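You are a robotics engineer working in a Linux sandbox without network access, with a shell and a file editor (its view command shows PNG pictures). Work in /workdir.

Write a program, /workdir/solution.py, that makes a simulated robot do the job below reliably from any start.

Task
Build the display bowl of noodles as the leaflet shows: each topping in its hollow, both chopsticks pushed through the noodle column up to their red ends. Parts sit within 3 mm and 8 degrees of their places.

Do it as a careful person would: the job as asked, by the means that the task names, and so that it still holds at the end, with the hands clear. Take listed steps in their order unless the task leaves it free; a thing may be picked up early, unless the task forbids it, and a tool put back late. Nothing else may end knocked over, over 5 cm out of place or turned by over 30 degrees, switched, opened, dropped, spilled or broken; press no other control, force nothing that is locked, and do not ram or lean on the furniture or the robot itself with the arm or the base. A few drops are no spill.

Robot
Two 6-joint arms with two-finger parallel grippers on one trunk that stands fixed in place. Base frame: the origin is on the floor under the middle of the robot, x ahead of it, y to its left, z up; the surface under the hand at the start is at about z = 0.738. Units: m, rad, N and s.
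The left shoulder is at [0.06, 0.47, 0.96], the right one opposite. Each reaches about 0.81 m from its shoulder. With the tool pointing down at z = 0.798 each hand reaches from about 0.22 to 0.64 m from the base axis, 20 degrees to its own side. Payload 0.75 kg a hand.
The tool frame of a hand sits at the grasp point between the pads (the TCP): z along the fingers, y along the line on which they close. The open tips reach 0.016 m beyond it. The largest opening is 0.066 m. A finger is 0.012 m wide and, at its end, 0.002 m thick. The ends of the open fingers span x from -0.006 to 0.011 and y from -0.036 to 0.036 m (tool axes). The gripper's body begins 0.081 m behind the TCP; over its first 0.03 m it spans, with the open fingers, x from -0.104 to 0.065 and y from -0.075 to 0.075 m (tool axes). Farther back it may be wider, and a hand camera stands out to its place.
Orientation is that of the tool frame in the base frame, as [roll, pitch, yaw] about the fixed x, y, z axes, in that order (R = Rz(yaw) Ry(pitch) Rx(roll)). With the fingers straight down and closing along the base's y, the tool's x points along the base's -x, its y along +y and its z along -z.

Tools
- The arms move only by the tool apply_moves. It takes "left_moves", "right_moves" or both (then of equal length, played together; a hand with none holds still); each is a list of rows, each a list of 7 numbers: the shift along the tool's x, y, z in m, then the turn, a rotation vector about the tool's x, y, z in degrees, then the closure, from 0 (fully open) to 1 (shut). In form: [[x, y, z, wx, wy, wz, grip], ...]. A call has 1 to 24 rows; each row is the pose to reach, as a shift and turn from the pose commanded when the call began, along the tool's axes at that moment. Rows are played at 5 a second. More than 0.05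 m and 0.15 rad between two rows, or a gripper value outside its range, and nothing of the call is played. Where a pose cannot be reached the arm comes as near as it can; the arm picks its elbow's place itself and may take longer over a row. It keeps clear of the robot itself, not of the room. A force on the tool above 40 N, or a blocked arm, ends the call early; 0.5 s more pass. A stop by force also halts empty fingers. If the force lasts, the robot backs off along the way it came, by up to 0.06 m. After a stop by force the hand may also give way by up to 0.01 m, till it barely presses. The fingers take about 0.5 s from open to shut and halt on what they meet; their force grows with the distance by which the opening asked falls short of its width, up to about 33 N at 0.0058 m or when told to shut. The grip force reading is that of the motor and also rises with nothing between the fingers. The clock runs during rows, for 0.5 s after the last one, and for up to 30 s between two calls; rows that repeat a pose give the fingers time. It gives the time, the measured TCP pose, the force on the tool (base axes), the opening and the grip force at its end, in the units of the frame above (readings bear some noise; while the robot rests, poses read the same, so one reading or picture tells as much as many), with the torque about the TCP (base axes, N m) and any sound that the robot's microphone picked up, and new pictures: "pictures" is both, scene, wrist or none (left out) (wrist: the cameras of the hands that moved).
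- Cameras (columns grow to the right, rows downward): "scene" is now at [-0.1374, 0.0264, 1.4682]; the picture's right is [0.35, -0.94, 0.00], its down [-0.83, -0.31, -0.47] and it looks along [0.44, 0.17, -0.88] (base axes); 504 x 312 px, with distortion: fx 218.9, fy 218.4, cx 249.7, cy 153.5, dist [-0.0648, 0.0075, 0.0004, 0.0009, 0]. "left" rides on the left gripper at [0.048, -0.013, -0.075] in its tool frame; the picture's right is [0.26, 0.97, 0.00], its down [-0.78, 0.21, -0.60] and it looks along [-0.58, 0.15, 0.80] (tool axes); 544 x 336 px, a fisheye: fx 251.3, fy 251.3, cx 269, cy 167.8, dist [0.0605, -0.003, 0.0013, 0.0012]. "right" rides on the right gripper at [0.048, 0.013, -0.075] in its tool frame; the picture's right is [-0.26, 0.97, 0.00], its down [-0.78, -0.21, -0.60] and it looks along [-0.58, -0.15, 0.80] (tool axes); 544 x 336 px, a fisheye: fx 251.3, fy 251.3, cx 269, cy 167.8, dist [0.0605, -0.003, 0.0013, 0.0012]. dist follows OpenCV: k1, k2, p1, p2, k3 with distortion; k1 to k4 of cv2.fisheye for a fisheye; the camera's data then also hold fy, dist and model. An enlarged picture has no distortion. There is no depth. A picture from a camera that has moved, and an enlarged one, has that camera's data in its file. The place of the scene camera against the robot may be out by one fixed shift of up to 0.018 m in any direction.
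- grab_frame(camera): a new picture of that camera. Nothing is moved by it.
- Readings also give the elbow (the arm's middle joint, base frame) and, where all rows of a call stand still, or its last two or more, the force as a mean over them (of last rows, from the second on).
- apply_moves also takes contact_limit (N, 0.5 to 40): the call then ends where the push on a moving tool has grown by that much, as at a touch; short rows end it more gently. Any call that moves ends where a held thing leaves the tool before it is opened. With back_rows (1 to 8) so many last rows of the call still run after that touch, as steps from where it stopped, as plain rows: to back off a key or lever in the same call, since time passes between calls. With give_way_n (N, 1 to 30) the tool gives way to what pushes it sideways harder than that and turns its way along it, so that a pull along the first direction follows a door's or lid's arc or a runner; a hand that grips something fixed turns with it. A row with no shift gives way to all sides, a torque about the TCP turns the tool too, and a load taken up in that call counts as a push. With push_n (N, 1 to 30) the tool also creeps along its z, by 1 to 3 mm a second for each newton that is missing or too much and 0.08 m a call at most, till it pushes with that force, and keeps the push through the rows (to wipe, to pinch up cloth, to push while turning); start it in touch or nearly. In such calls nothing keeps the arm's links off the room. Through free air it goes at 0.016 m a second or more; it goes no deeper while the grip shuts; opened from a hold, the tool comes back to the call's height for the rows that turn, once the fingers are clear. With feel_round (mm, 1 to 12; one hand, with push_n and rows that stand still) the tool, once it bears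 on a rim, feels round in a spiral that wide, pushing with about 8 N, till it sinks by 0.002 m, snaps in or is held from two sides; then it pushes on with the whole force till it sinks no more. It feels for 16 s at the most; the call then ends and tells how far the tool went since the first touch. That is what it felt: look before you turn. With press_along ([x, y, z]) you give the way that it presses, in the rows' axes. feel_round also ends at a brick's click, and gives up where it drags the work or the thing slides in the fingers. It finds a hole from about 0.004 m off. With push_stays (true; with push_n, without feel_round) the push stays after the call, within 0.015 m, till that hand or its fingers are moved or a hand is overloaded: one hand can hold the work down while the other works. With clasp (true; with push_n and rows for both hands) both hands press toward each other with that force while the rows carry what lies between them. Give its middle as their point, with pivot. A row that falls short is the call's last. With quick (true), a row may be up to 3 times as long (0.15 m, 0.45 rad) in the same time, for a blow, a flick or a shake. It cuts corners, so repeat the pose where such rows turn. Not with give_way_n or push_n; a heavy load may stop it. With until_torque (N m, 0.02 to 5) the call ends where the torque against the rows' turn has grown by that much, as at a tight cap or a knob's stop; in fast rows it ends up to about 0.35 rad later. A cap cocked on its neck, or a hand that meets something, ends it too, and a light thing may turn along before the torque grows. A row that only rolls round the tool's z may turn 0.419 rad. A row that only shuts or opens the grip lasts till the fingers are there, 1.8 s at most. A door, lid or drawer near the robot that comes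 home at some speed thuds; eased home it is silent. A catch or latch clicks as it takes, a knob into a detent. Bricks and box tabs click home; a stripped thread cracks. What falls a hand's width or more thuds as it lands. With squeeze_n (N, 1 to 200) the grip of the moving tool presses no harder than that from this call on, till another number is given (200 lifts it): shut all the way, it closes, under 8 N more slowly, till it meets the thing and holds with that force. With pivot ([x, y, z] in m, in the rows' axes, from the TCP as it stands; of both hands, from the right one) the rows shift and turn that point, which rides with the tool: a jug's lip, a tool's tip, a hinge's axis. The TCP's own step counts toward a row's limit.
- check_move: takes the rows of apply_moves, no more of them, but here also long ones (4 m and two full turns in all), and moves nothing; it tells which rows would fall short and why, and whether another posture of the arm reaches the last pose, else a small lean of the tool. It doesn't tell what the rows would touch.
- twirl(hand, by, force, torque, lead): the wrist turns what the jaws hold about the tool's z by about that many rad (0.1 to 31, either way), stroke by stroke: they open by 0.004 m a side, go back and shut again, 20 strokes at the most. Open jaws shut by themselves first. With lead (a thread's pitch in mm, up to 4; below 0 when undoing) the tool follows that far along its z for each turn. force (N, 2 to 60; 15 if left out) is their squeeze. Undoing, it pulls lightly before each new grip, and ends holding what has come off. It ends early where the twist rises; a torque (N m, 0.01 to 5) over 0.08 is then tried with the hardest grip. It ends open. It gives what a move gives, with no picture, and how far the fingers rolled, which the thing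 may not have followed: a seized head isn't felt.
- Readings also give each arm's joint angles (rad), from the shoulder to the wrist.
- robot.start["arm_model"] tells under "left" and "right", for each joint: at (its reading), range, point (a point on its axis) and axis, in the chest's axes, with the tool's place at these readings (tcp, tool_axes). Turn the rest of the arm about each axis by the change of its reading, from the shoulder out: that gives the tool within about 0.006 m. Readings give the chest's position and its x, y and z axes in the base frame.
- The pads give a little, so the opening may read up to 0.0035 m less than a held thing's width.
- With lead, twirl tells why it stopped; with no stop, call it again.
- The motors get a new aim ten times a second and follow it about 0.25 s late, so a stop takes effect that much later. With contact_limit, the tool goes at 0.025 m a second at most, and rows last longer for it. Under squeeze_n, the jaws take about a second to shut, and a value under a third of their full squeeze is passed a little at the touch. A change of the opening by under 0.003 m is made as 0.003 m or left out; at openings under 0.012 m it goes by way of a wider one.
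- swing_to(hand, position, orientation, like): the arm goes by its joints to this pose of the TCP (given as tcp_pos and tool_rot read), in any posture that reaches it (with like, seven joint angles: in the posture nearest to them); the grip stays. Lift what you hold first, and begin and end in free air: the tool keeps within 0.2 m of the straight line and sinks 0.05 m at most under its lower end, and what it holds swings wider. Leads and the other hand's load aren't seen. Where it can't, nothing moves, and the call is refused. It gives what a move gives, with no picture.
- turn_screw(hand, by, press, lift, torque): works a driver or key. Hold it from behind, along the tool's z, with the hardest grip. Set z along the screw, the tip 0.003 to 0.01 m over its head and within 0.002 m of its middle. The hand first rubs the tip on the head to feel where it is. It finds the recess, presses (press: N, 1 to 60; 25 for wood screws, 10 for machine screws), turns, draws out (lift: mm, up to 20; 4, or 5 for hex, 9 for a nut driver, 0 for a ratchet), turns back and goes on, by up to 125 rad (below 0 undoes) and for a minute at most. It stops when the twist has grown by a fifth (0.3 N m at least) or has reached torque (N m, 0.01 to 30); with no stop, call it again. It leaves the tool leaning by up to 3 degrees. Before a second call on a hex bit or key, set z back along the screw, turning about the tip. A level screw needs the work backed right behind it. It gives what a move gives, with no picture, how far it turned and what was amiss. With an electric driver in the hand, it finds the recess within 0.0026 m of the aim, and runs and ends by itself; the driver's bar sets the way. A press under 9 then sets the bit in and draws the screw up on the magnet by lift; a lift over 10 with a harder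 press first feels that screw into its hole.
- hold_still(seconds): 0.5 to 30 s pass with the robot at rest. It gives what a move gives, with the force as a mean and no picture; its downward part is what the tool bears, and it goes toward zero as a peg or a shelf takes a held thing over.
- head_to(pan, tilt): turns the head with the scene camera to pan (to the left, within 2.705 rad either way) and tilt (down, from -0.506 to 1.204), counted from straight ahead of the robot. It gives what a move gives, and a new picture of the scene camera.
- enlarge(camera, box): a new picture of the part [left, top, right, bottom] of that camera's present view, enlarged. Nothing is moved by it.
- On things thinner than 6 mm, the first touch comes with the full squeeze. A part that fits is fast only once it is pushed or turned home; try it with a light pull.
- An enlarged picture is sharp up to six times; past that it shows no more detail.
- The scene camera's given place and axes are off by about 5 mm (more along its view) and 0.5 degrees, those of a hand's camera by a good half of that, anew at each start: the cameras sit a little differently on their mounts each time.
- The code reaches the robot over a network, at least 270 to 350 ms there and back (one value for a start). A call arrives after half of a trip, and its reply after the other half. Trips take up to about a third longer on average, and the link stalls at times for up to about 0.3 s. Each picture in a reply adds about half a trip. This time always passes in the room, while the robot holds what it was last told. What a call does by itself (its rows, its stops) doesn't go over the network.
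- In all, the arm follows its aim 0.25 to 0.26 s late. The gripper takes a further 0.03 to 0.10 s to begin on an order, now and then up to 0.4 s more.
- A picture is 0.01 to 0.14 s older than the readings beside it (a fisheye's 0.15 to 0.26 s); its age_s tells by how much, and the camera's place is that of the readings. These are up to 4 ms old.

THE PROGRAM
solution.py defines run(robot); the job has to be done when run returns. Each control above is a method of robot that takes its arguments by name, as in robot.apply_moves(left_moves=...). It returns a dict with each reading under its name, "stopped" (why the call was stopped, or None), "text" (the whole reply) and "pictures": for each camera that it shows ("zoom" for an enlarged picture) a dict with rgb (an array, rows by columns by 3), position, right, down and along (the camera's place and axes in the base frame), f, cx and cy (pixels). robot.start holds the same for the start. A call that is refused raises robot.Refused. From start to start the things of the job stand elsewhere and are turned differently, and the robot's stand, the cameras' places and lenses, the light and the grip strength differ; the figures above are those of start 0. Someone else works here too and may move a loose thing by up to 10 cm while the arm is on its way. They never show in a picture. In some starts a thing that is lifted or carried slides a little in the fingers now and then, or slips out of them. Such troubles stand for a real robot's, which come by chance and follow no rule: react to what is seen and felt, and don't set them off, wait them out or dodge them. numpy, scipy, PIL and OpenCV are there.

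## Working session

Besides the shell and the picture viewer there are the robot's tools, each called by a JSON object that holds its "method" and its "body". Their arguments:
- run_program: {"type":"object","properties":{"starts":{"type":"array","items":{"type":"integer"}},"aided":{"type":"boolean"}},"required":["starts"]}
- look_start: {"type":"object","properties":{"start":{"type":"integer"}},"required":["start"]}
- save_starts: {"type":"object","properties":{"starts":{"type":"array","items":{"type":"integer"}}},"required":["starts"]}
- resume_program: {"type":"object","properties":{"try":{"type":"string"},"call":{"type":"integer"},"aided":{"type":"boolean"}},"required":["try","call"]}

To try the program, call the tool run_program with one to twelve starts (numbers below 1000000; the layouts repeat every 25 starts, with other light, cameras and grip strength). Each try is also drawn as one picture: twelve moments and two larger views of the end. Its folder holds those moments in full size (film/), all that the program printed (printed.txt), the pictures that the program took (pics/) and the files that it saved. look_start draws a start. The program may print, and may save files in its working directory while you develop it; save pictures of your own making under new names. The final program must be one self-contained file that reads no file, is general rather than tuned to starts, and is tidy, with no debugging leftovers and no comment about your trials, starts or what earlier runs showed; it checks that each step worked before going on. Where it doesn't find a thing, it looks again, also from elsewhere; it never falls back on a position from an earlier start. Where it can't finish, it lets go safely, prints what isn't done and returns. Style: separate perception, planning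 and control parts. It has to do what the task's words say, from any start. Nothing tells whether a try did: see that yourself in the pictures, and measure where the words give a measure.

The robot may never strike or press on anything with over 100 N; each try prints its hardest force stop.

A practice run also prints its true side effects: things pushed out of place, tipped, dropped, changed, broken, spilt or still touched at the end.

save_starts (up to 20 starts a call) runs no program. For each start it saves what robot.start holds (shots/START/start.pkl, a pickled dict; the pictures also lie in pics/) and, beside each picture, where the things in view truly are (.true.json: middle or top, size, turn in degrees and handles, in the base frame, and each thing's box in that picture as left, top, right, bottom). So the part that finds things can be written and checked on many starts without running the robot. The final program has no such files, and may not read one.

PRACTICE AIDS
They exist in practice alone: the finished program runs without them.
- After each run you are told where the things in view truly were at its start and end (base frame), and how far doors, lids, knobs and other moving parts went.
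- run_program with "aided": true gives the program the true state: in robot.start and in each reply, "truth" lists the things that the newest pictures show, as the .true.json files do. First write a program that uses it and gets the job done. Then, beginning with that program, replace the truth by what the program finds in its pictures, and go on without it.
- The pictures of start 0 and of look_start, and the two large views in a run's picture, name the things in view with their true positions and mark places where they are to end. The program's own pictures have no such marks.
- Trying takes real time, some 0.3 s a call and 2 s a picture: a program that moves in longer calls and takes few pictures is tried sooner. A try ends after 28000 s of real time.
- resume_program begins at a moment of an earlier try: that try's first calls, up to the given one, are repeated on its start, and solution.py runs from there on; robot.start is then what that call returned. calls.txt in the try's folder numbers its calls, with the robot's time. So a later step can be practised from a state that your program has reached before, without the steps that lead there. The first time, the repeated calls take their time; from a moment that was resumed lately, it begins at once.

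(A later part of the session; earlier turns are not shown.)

```bash
cd /workdir && cat src/00_*.py src/10_*.py src/15_*.py src/20_*.py
```

```text
"""Builds the display bowl of noodles with a two-armed robot.

The file has these parts: geometry, the kit and the robot as models, perception,
planning, control, and the job itself. All lengths are in metres and all poses are
4 x 4 matrices in the table frame: the base frame as the head camera sees it, levelled.
"""
import itertools
from dataclasses import dataclass, field
from functools import cached_property, lru_cache

import cv2
import numpy as np
from scipy.optimize import least_squares
from scipy.spatial import ConvexHull
from scipy.spatial.transform import Rotation

MM = 0.001
DEG = np.pi / 180
UP = np.array([0.0, 0.0, 1.0])


class Trouble(Exception):
    """A step did not work out; the text says what was seen or felt."""




class Halt(Trouble):
    """The robot ended a move early."""
# ======================================================================================
# Geometry
# ======================================================================================

def pose_of(position=(0, 0, 0), rotation=None):
    pose = np.eye(4)
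    pose[:3, 3] = position
    if rotation is not None:
        pose[:3, :3] = rotation
    return pose


def turn(vector):
    """The rotation matrix of a rotation vector."""
    return cv2.Rodrigues(np.asarray(vector, float))[0]


def turn_vector(rotation):
    return Rotation.from_matrix(rotation[..., :3, :3]).as_rotvec()


def about(axis, angle):
    """Rotation matrices about the x (0), y (1) or z (2) axis, for any array of angles."""
    angle = np.asarray(angle, float)
    i, j = (axis + 1) % 3, (axis + 2) % 3
    rotation = np.zeros(angle.shape + (3, 3))
    rotation[..., axis, axis] = 1
    rotation[..., i, i] = rotation[..., j, j] = np.cos(angle)
    rotation[..., j, i] = np.sin(angle)
    rotation[..., i, j] = -np.sin(angle)
    return rotation


def flat_pose(x, y, z, yaw):
    return pose_of((x, y, z), about(2, yaw))


def yaw_of(pose):
    return np.arctan2(pose[1, 0], pose[0, 0])


def tilt_of(pose):
    return np.arccos(np.clip(pose[2, 2], -1, 1))


def wrap(angle, period=2 * np.pi):
    return (angle + period / 2) % period - period / 2


def inverse(pose):
    out = np.zeros_like(pose)
    out[..., :3, :3] = np.swapaxes(pose[..., :3, :3], -1, -2)
    out[..., :3, 3] = -np.einsum('...ij,...j->...i', out[..., :3, :3], pose[..., :3, 3])
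    out[..., 3, 3] = 1
    return out


def moved(pose, points):
    return np.asarray(points) @ pose[:3, :3].T + pose[:3, 3]


def shifted(pose, shift):
    out = pose.copy()
    out[..., :3, 3] += shift
    return out


def step_pose(step):
    """The pose of a step given as shift and rotation vector."""
    return pose_of(step[:3], turn(step[3:]))


def step_between(start, end):
    """The step from one pose to another, along the first one's axes."""
    change = inverse(start) @ end
    return np.r_[change[:3, 3], turn_vector(change)]


def blend(start, end, share):
    return start @ step_pose(step_between(start, end) * share)


def length(vectors):
    return np.linalg.norm(vectors, axis=-1)


def unit(vectors):
    return vectors / np.maximum(length(vectors), 1e-12)[..., None]


def heading(angle):
    return np.stack([np.cos(angle), np.sin(angle), np.zeros_like(angle)], -1)


class Hull:
    """A convex solid with its face planes and its edges."""

    def __init__(self, corners):
        hull = ConvexHull(corners)
        self.corners = np.asarray(corners, float)[hull.vertices]
        planes = hull.equations
        same = np.abs(planes[:, None] - planes[None]).max(-1) < 1e-6
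        face = same.argmax(1)
        self.planes = planes[np.unique(face)]
        self.edges = []
        for index, (triangle, others) in enumerate(zip(hull.simplices, hull.neighbors)):
            for corner, other in enumerate(others):
                if other > index and face[other] != face[index]:
                    a, b = hull.points[np.delete(triangle, corner)]
                    self.edges.append((a, b, planes[index, :3], planes[other, :3]))
        self.middle = self.corners.mean(0)
        self.radius = length(self.corners - self.middle).max()

    @cached_property
    def skeleton(self):
        """Points along the edges."""
        gap = max(2.5 * MM, self.radius / 10)
        inner = [np.linspace(a, b, int(length(b - a) / gap) + 2)[1:-1] for a, b, _, _ in self.edges]
        return np.vstack([self.corners] + inner)

    def distance(self, points):
        """Signed distance to the faces; a little short of the truth off the corners."""
        return (points @ self.planes[:, :3].T + self.planes[:, 3]).max(-1)

    def hides(self, eye, points, margin=0.0):
        """Whether the solid, grown by the margin, lies between the eye and the points."""
        start = self.planes[:, :3] @ eye + self.planes[:, 3] - margin
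        slope = (points - eye) @ self.planes[:, :3].T
        with np.errstate(divide='ignore', invalid='ignore'):
            cross = -start / slope
        enter = np.where(slope < 0, cross, 0).max(-1)
        leave = np.where(slope >= 0, cross, 1).min(-1)
        return np.maximum(enter, 0) < np.minimum(leave, 1)


def box_corners(low, high):
    return np.array(list(itertools.product(*zip(low, high))), float)


def box(low, high):
    """A box between two corners given in millimetres."""
    return Hull(box_corners(low, high) * MM)


def ring(radius, sides=16, phase=0.0):
    return radius * heading(np.arange(sides) * 2 * np.pi / sides + phase)[:, :2]


def rectangle(along, across):
    return np.array([[1, 1], [-1, 1], [-1, -1], [1, -1]]) * [along / 2, across / 2]


def outward(outline):
    """The outward normals of the sides of an anticlockwise outline."""
    side = np.roll(outline, -1, 0) - outline
    return unit(np.c_[side[:, 1], -side[:, 0]])


def grown(outline, by):
    """An outline with each side moved outward."""
    after = outward(outline)
    before = np.roll(after, 1, 0)
    return outline + by * (before + after) / (1 + (before * after).sum(1))[:, None]


def at_height(outline, z):
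    return np.c_[outline, np.full(len(outline), z)]


def loft(outline, levels):
    """A solid from an outline and (height, inset) pairs, all in millimetres."""
    return Hull(np.vstack([at_height(grown(outline, -inset), z) for z, inset in levels]) * MM)




def skin(hulls, gap):
    """Points that cover the faces of solids."""
    points = []
    for hull in hulls:
        low, high = hull.corners.min(0), hull.corners.max(0)
        grid = np.array(list(itertools.product(*map(np.linspace, low, high, ((high - low) / gap).astype(int) + 2))))
        depth = hull.distance(grid)
        points += [hull.corners, grid[(depth < 1e-6) & (depth > -0.7 * gap)]]
        points += [np.linspace(a, b, int(length(b - a) / gap) + 2)[1:-1] for a, b, _, _ in hull.edges]
    return np.vstack(points)
class Shape:
    """What a thing looks like: convex solids, and lines that are drawn on it.

    Each mark is a chain of points in millimetres with the normal of the face it lies on.
    Edges inside the outline show only on solids with flat-shaded faces.
    """

    def __init__(self, solids, marks=(), flat=False):
        self.solids = solids
        edges = [(*edge, flat and edge[2] @ edge[3] < 0.8) for solid in solids for edge in solid.edges]
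        for chain, normal in marks:
            edges += [(a * MM, b * MM, normal, normal, True) for a, b in zip(chain, chain[1:])]
        self.ends = np.array([edge[:2] for edge in edges])
        self.normals = np.array([edge[2:4] for edge in edges], float)
        self.sharp = np.array([edge[4] for edge in edges])
        self.corners = np.vstack([solid.corners for solid in solids] or [self.ends[:, 0]])
        self.middle = (self.corners.min(0) + self.corners.max(0)) / 2
        self.radius = length(self.corners - self.middle).max()

    @cached_property
    def filling(self):
        """Some points that are spread through the solids."""
        low, high = self.corners.min(0), self.corners.max(0)
        points = np.random.default_rng(0).uniform(low, high, (3000, 3))
        return points[np.min([solid.distance(points) for solid in self.solids], 0) < -1 * MM][:60]

    @cached_property
    def skin(self):
        return skin(self.solids, 12 * MM)

    def lines(self, eye):
        """The ends of the lines that face an eye."""
        facing = np.einsum('efk,ek->ef', self.normals, eye - self.ends[:, 0]) > 0
        return self.ends[np.where(self.sharp, facing.any(1), facing[:, 0] != facing[:, 1])]


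def loop(outline, z):
    """A closed mark on a level face."""
    return at_height(np.vstack([outline, outline[:1]]), z), UP


# ======================================================================================
# The kit as a model (sizes in millimetres; each part's origin is the middle of its foot)
# ======================================================================================

def sixteen_sides(radius):
    return ring(radius, 16, np.pi / 16)


def egg_outline(half_length, half_width):
    angle = np.arange(20) * np.pi / 10
    return np.c_[half_length * np.cos(angle), half_width * np.sin(angle) * (1 - 0.2 * np.cos(angle))]


def cut_square(side, cut):
    quarter = np.array([[side / 2, side / 2 - cut], [side / 2 - cut, side / 2]])
    return np.vstack([quarter @ about(2, k * np.pi / 2)[:2, :2].T for k in range(4)])


def bevelled(outline, height, bevel, inset):
    return loft(outline, [(0, 0), (height - bevel, 0), (height, inset)])


def spiral(radius, pitch, width, z, until):
    angle = np.arange(-50, until, 12) * DEG
    middle = radius - pitch * angle / (2 * np.pi)
    return [(at_height((middle + side)[:, None] * heading(angle)[:, :2], z), UP) for side in (width / 2, -width / 2)]


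def square_rod(sections):
    """A rod along x from (x, side) pairs."""
    return Hull(np.vstack([np.c_[np.full(4, x), rectangle(side, side)] for x, side in sections]) * MM)


@dataclass(eq=False)
class Kind:
    """A kind of part.

    turns: in how many equal turns about z it fills its place. looks: in how many it
    looks the same. grips: the directions across which it can be held. grip_at: where
    along x and z the fingertips take it. rest: its origin's height over the table.
    """
    name: str
    count: int
    outline: np.ndarray
    shape: Shape
    turns: int
    looks: int
    grips: tuple
    grip_at: tuple = (0.0, 8.5 * MM)
    rest: float = 0.0

    @property
    def height(self):
        return self.shape.corners[:, 2].max()

    @property
    def radius(self):
        return length(self.outline).max() * MM

    def width(self, direction):
        return np.ptp(self.outline @ heading(direction)[:2]) * MM


def topping(name, count, outline, top, marks, turns, looks, grips, **more):
    return Kind(name, count, outline, Shape([bevelled(outline, *top)], marks), turns, looks, grips, **more)


ALL_FLATS = tuple(np.arange(8) * np.pi / 8)
SQUARE_FLATS = (0.0, np.pi / 2)
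ACROSS = (np.pi / 2,)
HOLE_HEIGHTS = (101.0, 116.0)

FISH = topping('fish cake', 2, sixteen_sides(15), (15.6, 1.1, 1.1), spiral(8.89, 4.49, 2.25, 15.6, 480),
               16, 1, ALL_FLATS)
BAMBOO = topping('bamboo shoot', 2, rectangle(40, 15), (16.6, 2.0, 1.5), [], 2, 2, SQUARE_FLATS)
EGG = topping('egg half', 2, egg_outline(25, 18), (17.6, 1.0, 0.9),
              [loop(egg_outline(23.9, 16.75), 17.6)] + [loop(ring(r, 32) - [4.47, 0], 17.6) for r in (11.73, 7.65)],
              1, 1, ACROSS, grip_at=(-3.9 * MM, 9.0 * MM))
PORK = topping('pork slice', 3, sixteen_sides(25), (15.6, 1.1, 1.1),
               [loop(ring(22.37, 48), 15.6)] + spiral(19.29, 9.7, 3.0, 15.6, 560), 16, 1, ALL_FLATS)
ONION = topping('spring onion', 1, cut_square(32, 3.6), (14.6, 2.4, 1.6), [], 4, 4, SQUARE_FLATS)
BUTTER = topping('butter cube', 1, rectangle(16, 16), (15.6, 1.6, 1.5), [], 4, 4, SQUARE_FLATS,
                 grip_at=(0.0, 9.5 * MM))
CORN = Kind('sweetcorn', 1, sixteen_sides(21), Shape(
    [loft(sixteen_sides(21), [(0, 0), (14.55, 0)])],
    [loop(sixteen_sides(21), 14.55), loop(rectangle(17.66, 17.66), 14.55)]), 4, 4, ALL_FLATS)
MUSHROOM = Kind('mushroom', 1, sixteen_sides(18), Shape(
    [loft(sixteen_sides(18), [(0, 0), (13.5, 0), (17.1, 2.1), (20, 6)])],
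    [loop(ring(1, 12) * np.tile([11.36, 2.77], 6)[:, None], 20)]), 16, 2, ALL_FLATS)
SEAWEED = Kind('seaweed sheet', 2, rectangle(42, 4), Shape(
    [bevelled(rectangle(42, 4), 68, 1.5, 0.85)], flat=True), 2, 2, ACROSS, (0.0, 34 * MM), 4 * MM)
COLUMN = Kind('noodle column', 1, rectangle(36, 24), Shape(
    [Hull(np.vstack([at_height(rectangle(36, across), z) for z, across in ((0, 24), (122.7, 24), (131, 12.4))]) * MM)],
    [(np.c_[np.full(5, 18 * end), loop(rectangle(6.5, 6.5) + [0, z], 0)[0][:, :2]], np.array([end, 0.0, 0.0]))
     for end in (1, -1) for z in HOLE_HEIGHTS], flat=True), 2, 2, SQUARE_FLATS, (0.0, 66 * MM))
CHOPSTICK = Kind('chopstick', 2, rectangle(200, 8) + [20, 0], Shape(
    [square_rod([(0, 8), (120, 8)]), square_rod([(0, 5.5), (-50, 5.5), (-80, 3)])], flat=True),
    1, 1, ACROSS, (40 * MM, -1.5 * MM), 22 * MM)


def leaflet_shape():
    """A board that leans back, with a bowl printed in each of its panels."""
    lean = about(1, 32 * DEG)
    bowls = [(103, 47, 50, 38), (-100, 43, 35, 35), (52, 126, 36, 28), (-50, 128, 38, 30), (-145, 129, 39, 31)]
    bowls += [(y, 219, 40, 31) for y in (156, 54, -49, -153)]
    chains = [ring(1, 24) * [wide, high] + [y, z] for y, z, wide, high in bowls] + [rectangle(425, 303) + [0, 151]]
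    marks = [(np.roll(loop(chain, 0)[0], 1, 1) @ lean.T, -lean[:, 0]) for chain in chains]
    board = box_corners((1, -212, 0), (5, 212, 303)) @ lean.T
    return Shape([Hull(np.vstack([board, board * [1, 1, 0]]) * MM)], marks)


def fixture(name, along, across, shape, looks):
    return Kind(name, 1, rectangle(along, across), shape, looks, looks, ())


RACK = fixture('seaweed rack', 150, 40, Shape([box((-75, -20, 0), (75, 20, 16.5))], flat=True), 2)
REST = fixture('chopstick rest', 145, 90, Shape(
    [box((-72, -45, 0), (73, 45, 4)), box((-47, -45, 4), (-37, 45, 18)), box((63, -45, 4), (73, 45, 18))], flat=True), 1)
LEAFLET = fixture('leaflet', 10, 425, leaflet_shape(), 1)

TOPPINGS = (FISH, BAMBOO, EGG, PORK, CORN, ONION, MUSHROOM, BUTTER)
KINDS = TOPPINGS + (SEAWEED, COLUMN, CHOPSTICK)

BOWL_RADIUS = 135 * MM
NOODLE_RADIUS = 119 * MM
RIM_HEIGHT = 13.7 * MM
SURFACE_HEIGHT = 71.3 * MM


@dataclass(eq=False)
class Seat:
    """A place for a part in the bowl, or in the part that is its host.

    The mouth is the part's pose as it enters, and the way is where it comes from.
    The bowl's origin is the middle of the noodles' surface.
    """
    kind: Kind
    mouth: np.ndarray
    depth: float
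    play: float
    host: object = None
    way: np.ndarray = field(default_factory=UP.copy)

    @property
    def home(self):
        return self.mouth @ pose_of(-self.depth * self.way)

    @property
    def outline(self):
        return moved(self.mouth, at_height(grown(self.kind.outline, self.play), 0) * MM)[:, :2] / MM


def hollow(kind, x, y, yaw, depth=5.0, play=0.5):
    return Seat(kind, flat_pose(x * MM, y * MM, 0, yaw * DEG), depth * MM, play)


HOLLOWS = [
    hollow(FISH, -26.15, -28.27, 6.2, play=0.6), hollow(FISH, 20.0, -30.3, 6.2, play=0.6),
    hollow(BAMBOO, -22.1, 58.2, 90), hollow(BAMBOO, 8.0, 58.2, 90),
    hollow(EGG, 49.45, -70.97, 124.9), hollow(EGG, 80.55, -31.15, 159.1),
    hollow(PORK, -87.15, 5.96, 176.0, play=0.93), hollow(PORK, -67.0, -56.22, -140.0, play=0.93),
    hollow(PORK, -9.35, -86.94, -96.1, play=0.93),
    hollow(CORN, 85.55, 25.91, 16.85, play=0.84), hollow(ONION, 52.3, 62.3, 50),
    hollow(MUSHROOM, -65.4, 61.02, 5.3, play=0.7),
    hollow(SEAWEED, 27.6, 96.6, -16.1, depth=14), hollow(SEAWEED, -27.6, 96.6, 16.1, depth=14),
    hollow(COLUMN, -0.05, 7.9, 0, depth=18)]
CORN_HOLLOW, SOCKET = (next(each for each in HOLLOWS if each.kind is kind) for kind in (CORN, COLUMN))
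SEATS = HOLLOWS + [Seat(BUTTER, pose_of(UP * CORN.height), 5 * MM, 0.8, CORN_HOLLOW)] + [
    Seat(CHOPSTICK, pose_of(np.array([98, 0, z]) * MM), 80 * MM, 0.5, SOCKET, np.array([1.0, 0, 0])) for z in HOLE_HEIGHTS]
BOWL = Shape([], [loop(each.outline, 0) for each in HOLLOWS])

RIM_GRIP_RADIUS = 131 * MM


def bowl_solids():
    """The bowl up to the noodles' surface, and its rim in pieces."""
    foot, top = -SURFACE_HEIGHT / MM, RIM_HEIGHT / MM
    profile = ((66, foot), (98, foot + 20), (120, foot + 46), (131, 0))
    solids = [Hull(np.vstack([at_height(ring(radius, 32), z) for radius, z in profile]) * MM)]
    wall = [ring(radius, 24) for radius in (121, 132, 128, 136)]
    for k in range(24):
        solids.append(Hull(np.vstack([at_height(each[[k - 1, k]], z) for each, z in zip(wall, (0, 0, top, top))]) * MM))
    return solids


BOWL_SOLIDS = bowl_solids()

STEPS = ((FISH, BAMBOO), (EGG, PORK), (CORN, ONION, MUSHROOM), (BUTTER,), (SEAWEED,), (COLUMN,), (CHOPSTICK,))
```

```bash
cd /workdir && cat src/25_*.py src/26_*.py src/27_*.py src/28_*.py src/30_*.py src/32_*.py
```

```text
# ======================================================================================
# The arms as a model
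# ======================================================================================

SIDES = ('left', 'right')
MIRROR = {'left': -1.0, 'right': 1.0}
SHOULDER = {'left': np.array([0.06, 0.47, 0.96]), 'right': np.array([0.06, -0.47, 0.96])}
UPPER_ARM = np.array([0.05955, 0.0, 0.3])
FOREARM = 0.3
HAND = 0.1997
JOINT_LOW = np.array([-2.9, -1.7, 0.4, -2.9, 0.15, -3.0])
JOINT_HIGH = np.array([2.9, 1.2, 2.85, 2.9, 2.1, 3.0])


def arm_frames(side, joints):
    """The elbow's place and the tool's pose for any array of six joint angles."""
    q = np.moveaxis(np.asarray(joints, float), -1, 0)
    sign = MIRROR[side]
    upper = about(2, sign * q[0]) @ about(1, q[1])
    lower = upper @ about(1, q[2])
    elbow = SHOULDER[side] + upper @ UPPER_ARM
    tool = np.zeros(q.shape[1:] + (4, 4))
    tool[..., :3, :3] = lower @ about(2, sign * q[3]) @ about(1, q[4]) @ about(2, sign * q[5])
    tool[..., :3, 3] = elbow + FOREARM * lower[..., 2] + HAND * tool[..., :3, 2]
    tool[..., 3, 3] = 1
    return elbow, tool


def forward(side, joints):
    return arm_frames(side, joints)[1]


def backward(side, tool):
    """The joint angles, elbow up and wrist bent down, of tool poses; stretched out beyond reach."""
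    sign = MIRROR[side]
    wrist = tool[..., :3, 3] - HAND * tool[..., :3, 2] - SHOULDER[side]
    span, upper, crook = length(wrist), length(UPPER_ARM), np.arctan2(UPPER_ARM[0], UPPER_ARM[2])
    span = np.clip(span, 0.05, upper + FOREARM - 1 * MM)
    at_shoulder = np.arccos((upper ** 2 + span ** 2 - FOREARM ** 2) / (2 * upper * span))
    at_wrist = np.arccos((FOREARM ** 2 + span ** 2 - upper ** 2) / (2 * FOREARM * span))
    waist = np.arctan2(wrist[..., 1], wrist[..., 0])
    shoulder = np.arctan2(length(wrist[..., :2]), wrist[..., 2]) - at_shoulder - crook
    elbow = at_shoulder + at_wrist + crook
    rest = np.swapaxes(about(2, waist) @ about(1, shoulder + elbow), -1, -2) @ tool[..., :3, :3]
    return np.stack([sign * waist, shoulder, elbow, sign * np.arctan2(rest[..., 1, 2], rest[..., 0, 2]),
                     np.arccos(np.clip(rest[..., 2, 2], -1, 1)),
                     sign * np.arctan2(rest[..., 2, 1], -rest[..., 2, 0])], -1)


def tool_pose(position, azimuth, lean=0.0, roll=0.0):
    """A tool that points down and leans toward the azimuth, rolled about its own axis."""
    return pose_of(position, about(2, azimuth) @ about(1, np.pi - lean) @ about(2, roll))


def read_tool(reply, side):
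    return pose_of(reply[side + '_tcp_pos'], Rotation.from_euler('xyz', reply[side + '_tool_rot']).as_matrix())


def weight_levers(side, joints):
    """How hard the arm's weight bears on each joint, as a lever in metres."""
    elbow, tool = arm_frames(side, joints)
    wrist = tool[..., :3, 3] - HAND * tool[..., :3, 2]
    hand = tool[..., :3, 3] - 0.6 * HAND * tool[..., :3, 2]
    out = heading(MIRROR[side] * np.asarray(joints)[..., 0])
    elbow, wrist, hand = (((p - SHOULDER[side]) * out).sum(-1) for p in (elbow, wrist, hand))
    levers = np.zeros(np.shape(joints))
    levers[..., 1] = 0.4 * elbow + 0.2 * wrist + 0.4 * hand
    levers[..., 2] = 0.33 * (wrist - elbow) + 0.67 * (hand - elbow)
    levers[..., 4] = hand - wrist
    return levers


FULL_OPENING = 66 * MM
PAD = np.array([0.0, 0.0, 14.5 * MM])
FINGER_SECTIONS = ((16, -5, 5, 0, 0.7), (-14, -16.3, 10.6, 3.3, 15.4), (-56, -29, 25, 8, 29), (-81, -29, 25, 8, 29))


def finger(sign, opening, sections=FINGER_SECTIONS):
    """A finger in the tool frame, from its sections: z, the span of x, and the span of y."""
    return Hull(np.array([[x, sign * (y + opening / MM / 2), z] for z, *xs, inner, outer in sections
                          for x in xs for y in (inner, outer)]) * MM)


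def fingers(opening):
    return [finger(sign, opening, FINGER_SECTIONS[k:k + n]) for sign in (1, -1) for k, n in ((0, 2), (1, 3))]


def hand_body(side):
    """The gripper's body, its camera, its bracket and the wrist, in the tool frame."""
    low, high = sorted((-2 * MIRROR[side], 28 * MIRROR[side]))
    return [box((-42, -77, -118), (34, 77, -79)), box((28, low, -104), (64, high, -74)),
            box((-120, -26, -148), (-30, 26, -100)), box((-34, -34, -240), (34, 34, -116))]




@dataclass
class Sighting:
    """A thing's pose as a hand's camera saw it, and its pose as the head saw it."""
    side: str
    joints: np.ndarray
    in_camera: np.ndarray
    pose: np.ndarray
    error: np.ndarray


class ArmModel:
    """Where a hand truly is at given joint readings.

    The errors are those of the readings, of the sag under the arm's weight, and of the
    hand's seat on the wrist.
    """
    LEEWAY = np.r_[np.full(3, 1.5 * DEG), np.full(3, 3 * DEG), np.full(6, 0.03), np.full(3, 3 * MM), np.full(3, 0.6 * DEG)]

    def __init__(self, side, mount):
        self.side, self.mount = side, mount
        self.adjust(np.eye(4), np.zeros(len(self.LEEWAY)))

    def adjust(self, base, errors):
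        self.base, self.offsets, self.sag, self.seat = base, errors[:6], errors[6:12], step_pose(errors[12:])

    def tool(self, joints):
        true = joints + self.offsets + self.sag * weight_levers(self.side, joints)
        return self.base @ forward(self.side, true) @ self.seat

    def camera(self, joints):
        return self.tool(joints) @ self.mount

    def joints(self, tool):
        joints = backward(self.side, inverse(self.base) @ tool @ inverse(self.seat)) - self.offsets
        return wrap(joints - self.sag * weight_levers(self.side, joints))


class Calibration:
    """Fits the models of both arms, and their place under the head, to all sightings so far."""
    LEEWAY = np.r_[np.full(3, 12 * MM), np.full(3, 0.6 * DEG), ArmModel.LEEWAY, ArmModel.LEEWAY]

    def __init__(self, models, head):
        self.models, self.head = models, pose_of(head)
        self.sightings = []
        self.values = np.zeros(len(self.LEEWAY))

    def apply(self, values):
        errors = values * self.LEEWAY
        base = self.head @ step_pose(errors[:6]) @ inverse(self.head)
        for side, part in zip(SIDES, np.split(errors[6:], 2)):
            self.models[side].adjust(base, part)

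    def misses(self, values):
        self.apply(values)
        misses = [values]
        for side in SIDES:
            own = [(each.joints, each.in_camera, each.pose, each.error) for each in self.sightings if each.side == side]
            if own:
                joints, in_camera, pose, error = map(np.array, zip(*own))
                apart = inverse(pose) @ self.models[side].camera(joints) @ in_camera
                misses.append((np.c_[apart[:, :3, 3], turn_vector(apart)] / error).ravel())
        return np.concatenate(misses)

    def add(self, sighting):
        self.sightings.append(sighting)
        self.values = least_squares(self.misses, self.values, loss='soft_l1', f_scale=2.0, max_nfev=25).x
        self.apply(self.values)
# ======================================================================================
# The scene as a model
# ======================================================================================

@dataclass(eq=False)
class Thing:
    kind: Kind
    pose: np.ndarray

    @property
    def solids(self):
        return [(solid, self.pose) for solid in self.kind.shape.solids]

    @property
    def middle(self):
        return moved(self.pose, self.kind.shape.middle)


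@dataclass
class Scene:
    """What is known of the table: its height, outline and colour, and what stands on it."""
    table: float
    bowl: np.ndarray
    top: np.ndarray = None
    tone: np.ndarray = None
    loose: list = field(default_factory=list)
    seated: dict = field(default_factory=dict)

    def in_bowl(self):
        return [Thing(seat.kind, self.bowl @ pose) for seat, pose in self.seated.items()]

    def host_of(self, seat):
        return self.bowl if seat.host is None else self.bowl @ self.seated[seat.host]

    def solids(self, without=(), bowl=True):
        things = [thing for thing in self.loose if thing not in without] + self.in_bowl() * bowl
        return [(solid, self.bowl) for solid in BOWL_SOLIDS * bowl] + [each for thing in things for each in thing.solids]

    def missing(self, kind):
        """How many things of a kind are neither in the bowl nor known to be on the table."""
        return kind.count - sum(each.kind is kind for each in itertools.chain(self.loose, self.seated))


def in_the_way(solids, eye, middle, radius):
    """A test of which points near a middle are hidden from an eye by solids."""
    way, far = unit(middle - eye), length(middle - eye)
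    near = []
    for solid, pose in solids:
        offset = moved(pose, solid.middle) - eye
        if length(np.cross(offset, way)) < solid.radius + radius and offset @ way < far + solid.radius + radius:
            near.append((solid, inverse(pose)))

    def hidden(view, points):
        mask = np.zeros(points.shape[:-1], bool)
        for solid, back in near:
            mask |= solid.hides(moved(back, view.eye), moved(back, points), 0.5 * MM)
        return mask

    return hidden


# ======================================================================================
# Perception: pictures
# ======================================================================================

class View:
    """A picture with its lens, the camera's pose, and the solids that block its sight."""

    def __init__(self, picture, pose=None, blockers=()):
        self.rgb = picture['rgb']
        self.focal = np.array([picture['f'], picture.get('fy', picture['f'])])
        self.centre = np.array([picture['cx'], picture['cy']])
        self.lens = picture.get('model')
        self.dist = picture.get('dist')
        self.size = np.array(self.rgb.shape[1::-1])
        self.pose = told_pose(picture) if pose is None else pose
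        self.blockers = list(blockers)
        self._smooth, self._edges = {}, {}

    def pixels(self, points):
        """Where points given in the camera's frame show."""
        x, y, z = np.moveaxis(points, -1, 0)
        k = self.dist
        if self.lens == 'fisheye':
            off = np.hypot(x, y) + 1e-12
            angle = np.arctan2(off, z)
            gain = angle * np.polyval([k[3], k[2], k[1], k[0], 1], angle ** 2) / off
            return np.stack([x * gain, y * gain], -1) * self.focal + self.centre
        x, y = x / np.maximum(z, 1e-4), y / np.maximum(z, 1e-4)
        if self.lens == 'radial':
            square = np.minimum(x * x + y * y, 4.0)
            gain = np.polyval([k[4], k[1], k[0], 1], square)
            x, y = (x * gain + 2 * k[2] * x * y + k[3] * (square + 2 * x * x),
                    y * gain + 2 * k[3] * x * y + k[2] * (square + 2 * y * y))
        return np.stack([x, y], -1) * self.focal + self.centre

    def project(self, points):
        return self.pixels(moved(inverse(self.pose), points))

    def rays(self, pixels):
        """Unit rays through pixels, in the camera's frame."""
        flat = (np.asarray(pixels, float) - self.centre) / self.focal
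        if self.lens == 'fisheye':
            k = self.dist
            angle = off = length(flat) + 1e-12
            for _ in range(8):
                angle = off / np.polyval([k[3], k[2], k[1], k[0], 1], angle ** 2)
            return np.concatenate([flat * (np.sin(angle) / off)[..., None], np.cos(angle)[..., None]], -1)
        ray = np.concatenate([flat, np.ones(flat.shape[:-1] + (1,))], -1)
        for _ in range(8 if self.lens == 'radial' else 0):
            ray[..., :2] += (pixels - self.pixels(ray)) / self.focal
        return unit(ray)

    def on_level(self, pixels, z):
        """Where the rays through pixels meet a level plane."""
        ray = self.rays(pixels) @ self.pose[:3, :3].T
        return self.eye + ray * ((z - self.eye[2]) / np.minimum(ray[..., 2], -1e-3))[..., None]

    @property
    def eye(self):
        return self.pose[:3, 3]

    def pixel_size(self, point):
        return length(point - self.eye) / self.focal[0]

    def framed(self, pixels, border=2):
        return ((pixels > border) & (pixels < self.size - 1 - border)).all(-1)

    def blocked(self, points, margin=1.0 * MM):
        """Whether points are hidden by the solids that ride with the camera."""
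        local = moved(inverse(self.pose), points)
        hidden = np.zeros(local.shape[:-1], bool)
        for hull in self.blockers:
            hidden |= hull.hides(np.zeros(3), local, margin)
        return hidden

    def smooth(self, sigma):
        if sigma not in self._smooth:
            image = self.rgb.astype(np.float32)
            self._smooth[sigma] = cv2.GaussianBlur(image, (0, 0), sigma) if sigma else image
        return self._smooth[sigma]

    def edge_field(self, sigma):
        """For each pixel, the doubled angle across an edge as a vector that is long where it is clear."""
        if sigma not in self._edges:
            light = np.log(np.maximum(self.smooth(round(0.7 * sigma, 1)), 0) + 20)
            x, y = (cv2.Sobel(light, -1, *way) * sigma / 4 for way in ((1, 0), (0, 1)))
            terms = [each @ np.ones(3, np.float32) for each in (x * x - y * y, 2 * x * y, x * x + y * y)]
            terms = cv2.GaussianBlur(np.dstack(terms), (0, 0), 0.6 * sigma)
            self._edges[sigma] = terms[..., :2] / (terms[..., 2:] + 0.06 ** 2)
        return self._edges[sigma]

    def colours(self, pixels, sigma=0, rough=False):
        """The colours at a two-dimensional array of pixels."""
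        pixels = pixels.astype(np.float32)
        return cv2.remap(self.smooth(sigma), pixels[..., 0], pixels[..., 1],
                         cv2.INTER_LINEAR if rough else cv2.INTER_CUBIC, borderMode=cv2.BORDER_REPLICATE)


def told_pose(picture):
    """The camera's pose as the robot tells it."""
    axes = np.c_[picture['right'], picture['down'], picture['along']]
    return pose_of(picture['position'], Rotation.from_matrix(axes).as_matrix())


def mosaic(whole, tiles):
    """Joins enlarged parts of a view into one view, in the colours of the whole."""
    views = [View(tile, whole.pose) for tile in tiles]
    focal = np.mean([view.focal[0] for view in views])
    corners = np.vstack([(np.array([[0, 0], view.size - 1]) - view.centre) / view.focal for view in views]) * focal
    centre, size = -corners.min(0), np.ptp(corners, axis=0).astype(int)
    grid = np.stack(np.meshgrid(np.arange(size[0]), np.arange(size[1])), -1)
    total, weight = np.zeros((size[1], size[0], 3), np.float32), np.zeros((size[1], size[0]), np.float32)
    for view in views:
        sparse = np.stack(np.meshgrid(*(np.arange(12, n - 12, 8) for n in view.size)), -1)
        wanted = whole.colours(whole.pixels(view.rays(sparse)), 1.0).reshape(-1, 3)
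        shown = view.colours(sparse, round(1.2 * view.focal[0] / whole.focal[0], 1)).reshape(-1, 3)
        gain = np.median((wanted + 1) / (shown + 1), 0)
        pixels = (grid - centre) / focal * view.focal + view.centre
        share = np.clip(np.minimum(pixels, view.size - 1 - pixels).min(-1), 0, 12) ** 2
        total += view.colours(pixels) * (gain * share[..., None])
        weight += share
    rgb = total / np.maximum(weight, 1e-3)[..., None]
    return View({'rgb': rgb, 'f': focal, 'cx': centre[0], 'cy': centre[1]}, whole.pose)


# ======================================================================================
# Perception: fitting a known shape to the edges in pictures
# ======================================================================================

@dataclass
class Fit:
    """A pose, how well the picture bears it out, and its covariance."""
    pose: np.ndarray
    support: float
    spread: np.ndarray = None


def shown_points(view, shape, pose, count=220, hidden=None):
    """Points on the lines of a shape that a view shows, with the lines' directions."""
    eye = moved(inverse(pose), view.eye)
    lines = shape.lines(eye)
    sizes = length(lines[:, 1] - lines[:, 0])
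    ends = np.cumsum(sizes)
    for crowd in (3, 30):
        run = (np.arange(count * crowd) + 0.5) * ends[-1] / (count * crowd)
        line = np.searchsorted(ends, run)
        along = unit(lines[line, 1] - lines[line, 0])
        points = lines[line, 1] - along * (ends[line] - run)[:, None]
        placed = moved(pose, points)
        keep = view.framed(view.project(placed), 4) & ~view.blocked(placed)
        for solid in shape.solids:
            keep &= ~solid.hides(eye, points, -0.3 * MM)
        if hidden is not None:
            keep &= ~hidden(view, placed)
        if keep.sum() >= count:
            break
    chosen = np.flatnonzero(keep)[::max(1, keep.sum() // count)]
    return points[chosen], along[chosen]


def across_lines(view, pose, points, along):
    """The pixels of points on lines, and the directions across those lines."""
    pixels = view.project(moved(pose, points))
    way = unit(view.project(moved(pose, points + 0.1 * MM * along)) - pixels)
    return pixels, np.c_[-way[:, 1], way[:, 0]]


def edge_peaks(view, pixels, across, reach):
    """The offsets and the strengths, from 0 to 1, of the edges across each pixel."""
    stride = max(1.0, reach / 12)
    steps = np.arange(-np.ceil(reach / stride) - 2, np.ceil(reach / stride) + 3) * stride
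    sideways = np.c_[across[:, 1], -across[:, 0]]
    line = pixels[:, None] + across[:, None] * steps[:, None]
    sigma = round(0.8 * stride, 1)
    colours = np.mean([view.colours(line + sideways[:, None] * s * stride, sigma) for s in (-3, -1.5, 0, 1.5, 3)], 0)
    slope = length(colours[:, 2:] - colours[:, :-2])
    before, middle, after = slope[:, :-2], slope[:, 1:-1], slope[:, 2:]
    peak = (middle > before) & (middle >= after)
    offsets = steps[2:-2] + stride * peak * 0.5 * (after - before) / np.maximum(2 * middle - before - after, 1e-6)
    faint = 4.0 + 2.5 * np.percentile(slope, 30)
    rival = 0.35 * middle.max(1, keepdims=True)
    return offsets, peak * middle ** 2 / (middle ** 2 + faint ** 2 + rival ** 2)


def fit_edges(views, shape, pose, leeway, reach=1.5 * MM, prior=None, hidden=None):
    """Moves a shape onto the edges near it.

    The leeway is how far it may lie from the prior pose, along and about its own axes.
    """
    prior = pose if prior is None else prior
    nudges = [step_pose(step) for step in np.eye(6) * 1e-5]
    stiffness = np.diag(1 / np.square(leeway))
    for stage in (1.0, 0.5, 0.25, 0.0):
        sights = []
        for view in views:
            points, along = shown_points(view, shape, pose, hidden=hidden)
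            if len(points) < 12:
                continue
            size = view.pixel_size(moved(pose, points.mean(0)))
            width = max(stage * reach / size, 4.0)
            pixels, across = across_lines(view, pose, points, along)
            sights.append((view, points, pixels, across, width, *edge_peaks(view, pixels, across, width)))
        if not sights:
            return Fit(pose, 0.0, np.diag(np.square(leeway)))
        for narrow in (0.6, 0.45, 0.35, 0.3, 0.25):
            normal, pull = stiffness.copy(), -stiffness @ step_between(prior, pose)
            for view, points, pixels, across, width, offsets, strengths in sights:
                now, *nudged = (((view.project(moved(p, points)) - pixels) * across).sum(1)
                                for p in [pose] + [pose @ nudge for nudge in nudges])
                slopes = (np.array(nudged) - now).T / 1e-5
                miss = offsets - now[:, None]
                likely = strengths * np.exp(-0.5 * (miss / (narrow * width)) ** 2)
                share = likely / (likely.sum(1, keepdims=True) + 0.25)
                trust = 0.1 / (narrow * width) ** 2
                normal += trust * (slopes.T * share.sum(1)) @ slopes
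                pull += trust * slopes.T @ (share * miss).sum(1)
            pose = pose @ step_pose(np.linalg.solve(normal, pull))
    support = np.mean([agreement(view, shape, pose, hidden) for view, *_ in sights])
    return Fit(pose, support, np.linalg.inv(normal))


def edge_scores(view, shape, pose, shifts, blur, hidden=None):
    """How well, up to 1, a shape's lines run along the edges of a view at each of many shifts.

    Lines that run in a rare direction count for more.
    """
    points, along = shown_points(view, shape, pose, 110 if shape.radius < 50 * MM else 220, hidden)
    if len(points) < 12:
        return np.zeros(len(shifts))
    _, (x, y) = np.moveaxis(across_lines(view, pose, points, along), -1, 1)
    sigma = 1.4 ** max(0, round(np.log(blur / view.pixel_size(pose[:3, 3])) / np.log(1.4)))
    pixels = view.project(moved(pose, points) + shifts[:, None]).astype(np.float32)
    edges = cv2.remap(view.edge_field(sigma), pixels, None, cv2.INTER_LINEAR)
    weight = ((np.outer(x, x) + np.outer(y, y)) ** 16).sum(1) ** -0.6
    return (edges[..., 0] @ (weight * (x * x - y * y)) + edges[..., 1] @ (weight * 2 * x * y)) / weight.sum()


def agreement(view, shape, pose, hidden=None):
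    return float(edge_scores(view, shape, pose, np.zeros((1, 3)), 0.25 * MM, hidden)[0])


def shift_grid(reach, step, axes):
    """Shifts within a reach in the plane of two axes."""
    run = np.arange(-round(reach / step), round(reach / step) + 1) * step
    grid = np.array(list(itertools.product(run, run)))
    return grid[length(grid) <= reach * 1.01] @ np.asarray(axes)


def search_edges(view, shape, poses, shifts, blur, leeway, hidden=None, keep=3):
    """Tries poses at many shifts, fits the most promising ones and gives the best fit."""
    scores = np.array([edge_scores(view, shape, pose, shifts, blur, hidden) for pose in poses])
    fits = []
    for index in np.argsort(-scores.max(1))[:keep]:
        start = shifted(poses[index], shifts[scores[index].argmax()])
        fits.append(fit_edges([view], shape, start, leeway, 3 * blur, hidden=hidden))
    return max(fits, key=lambda fit: fit.support)
```

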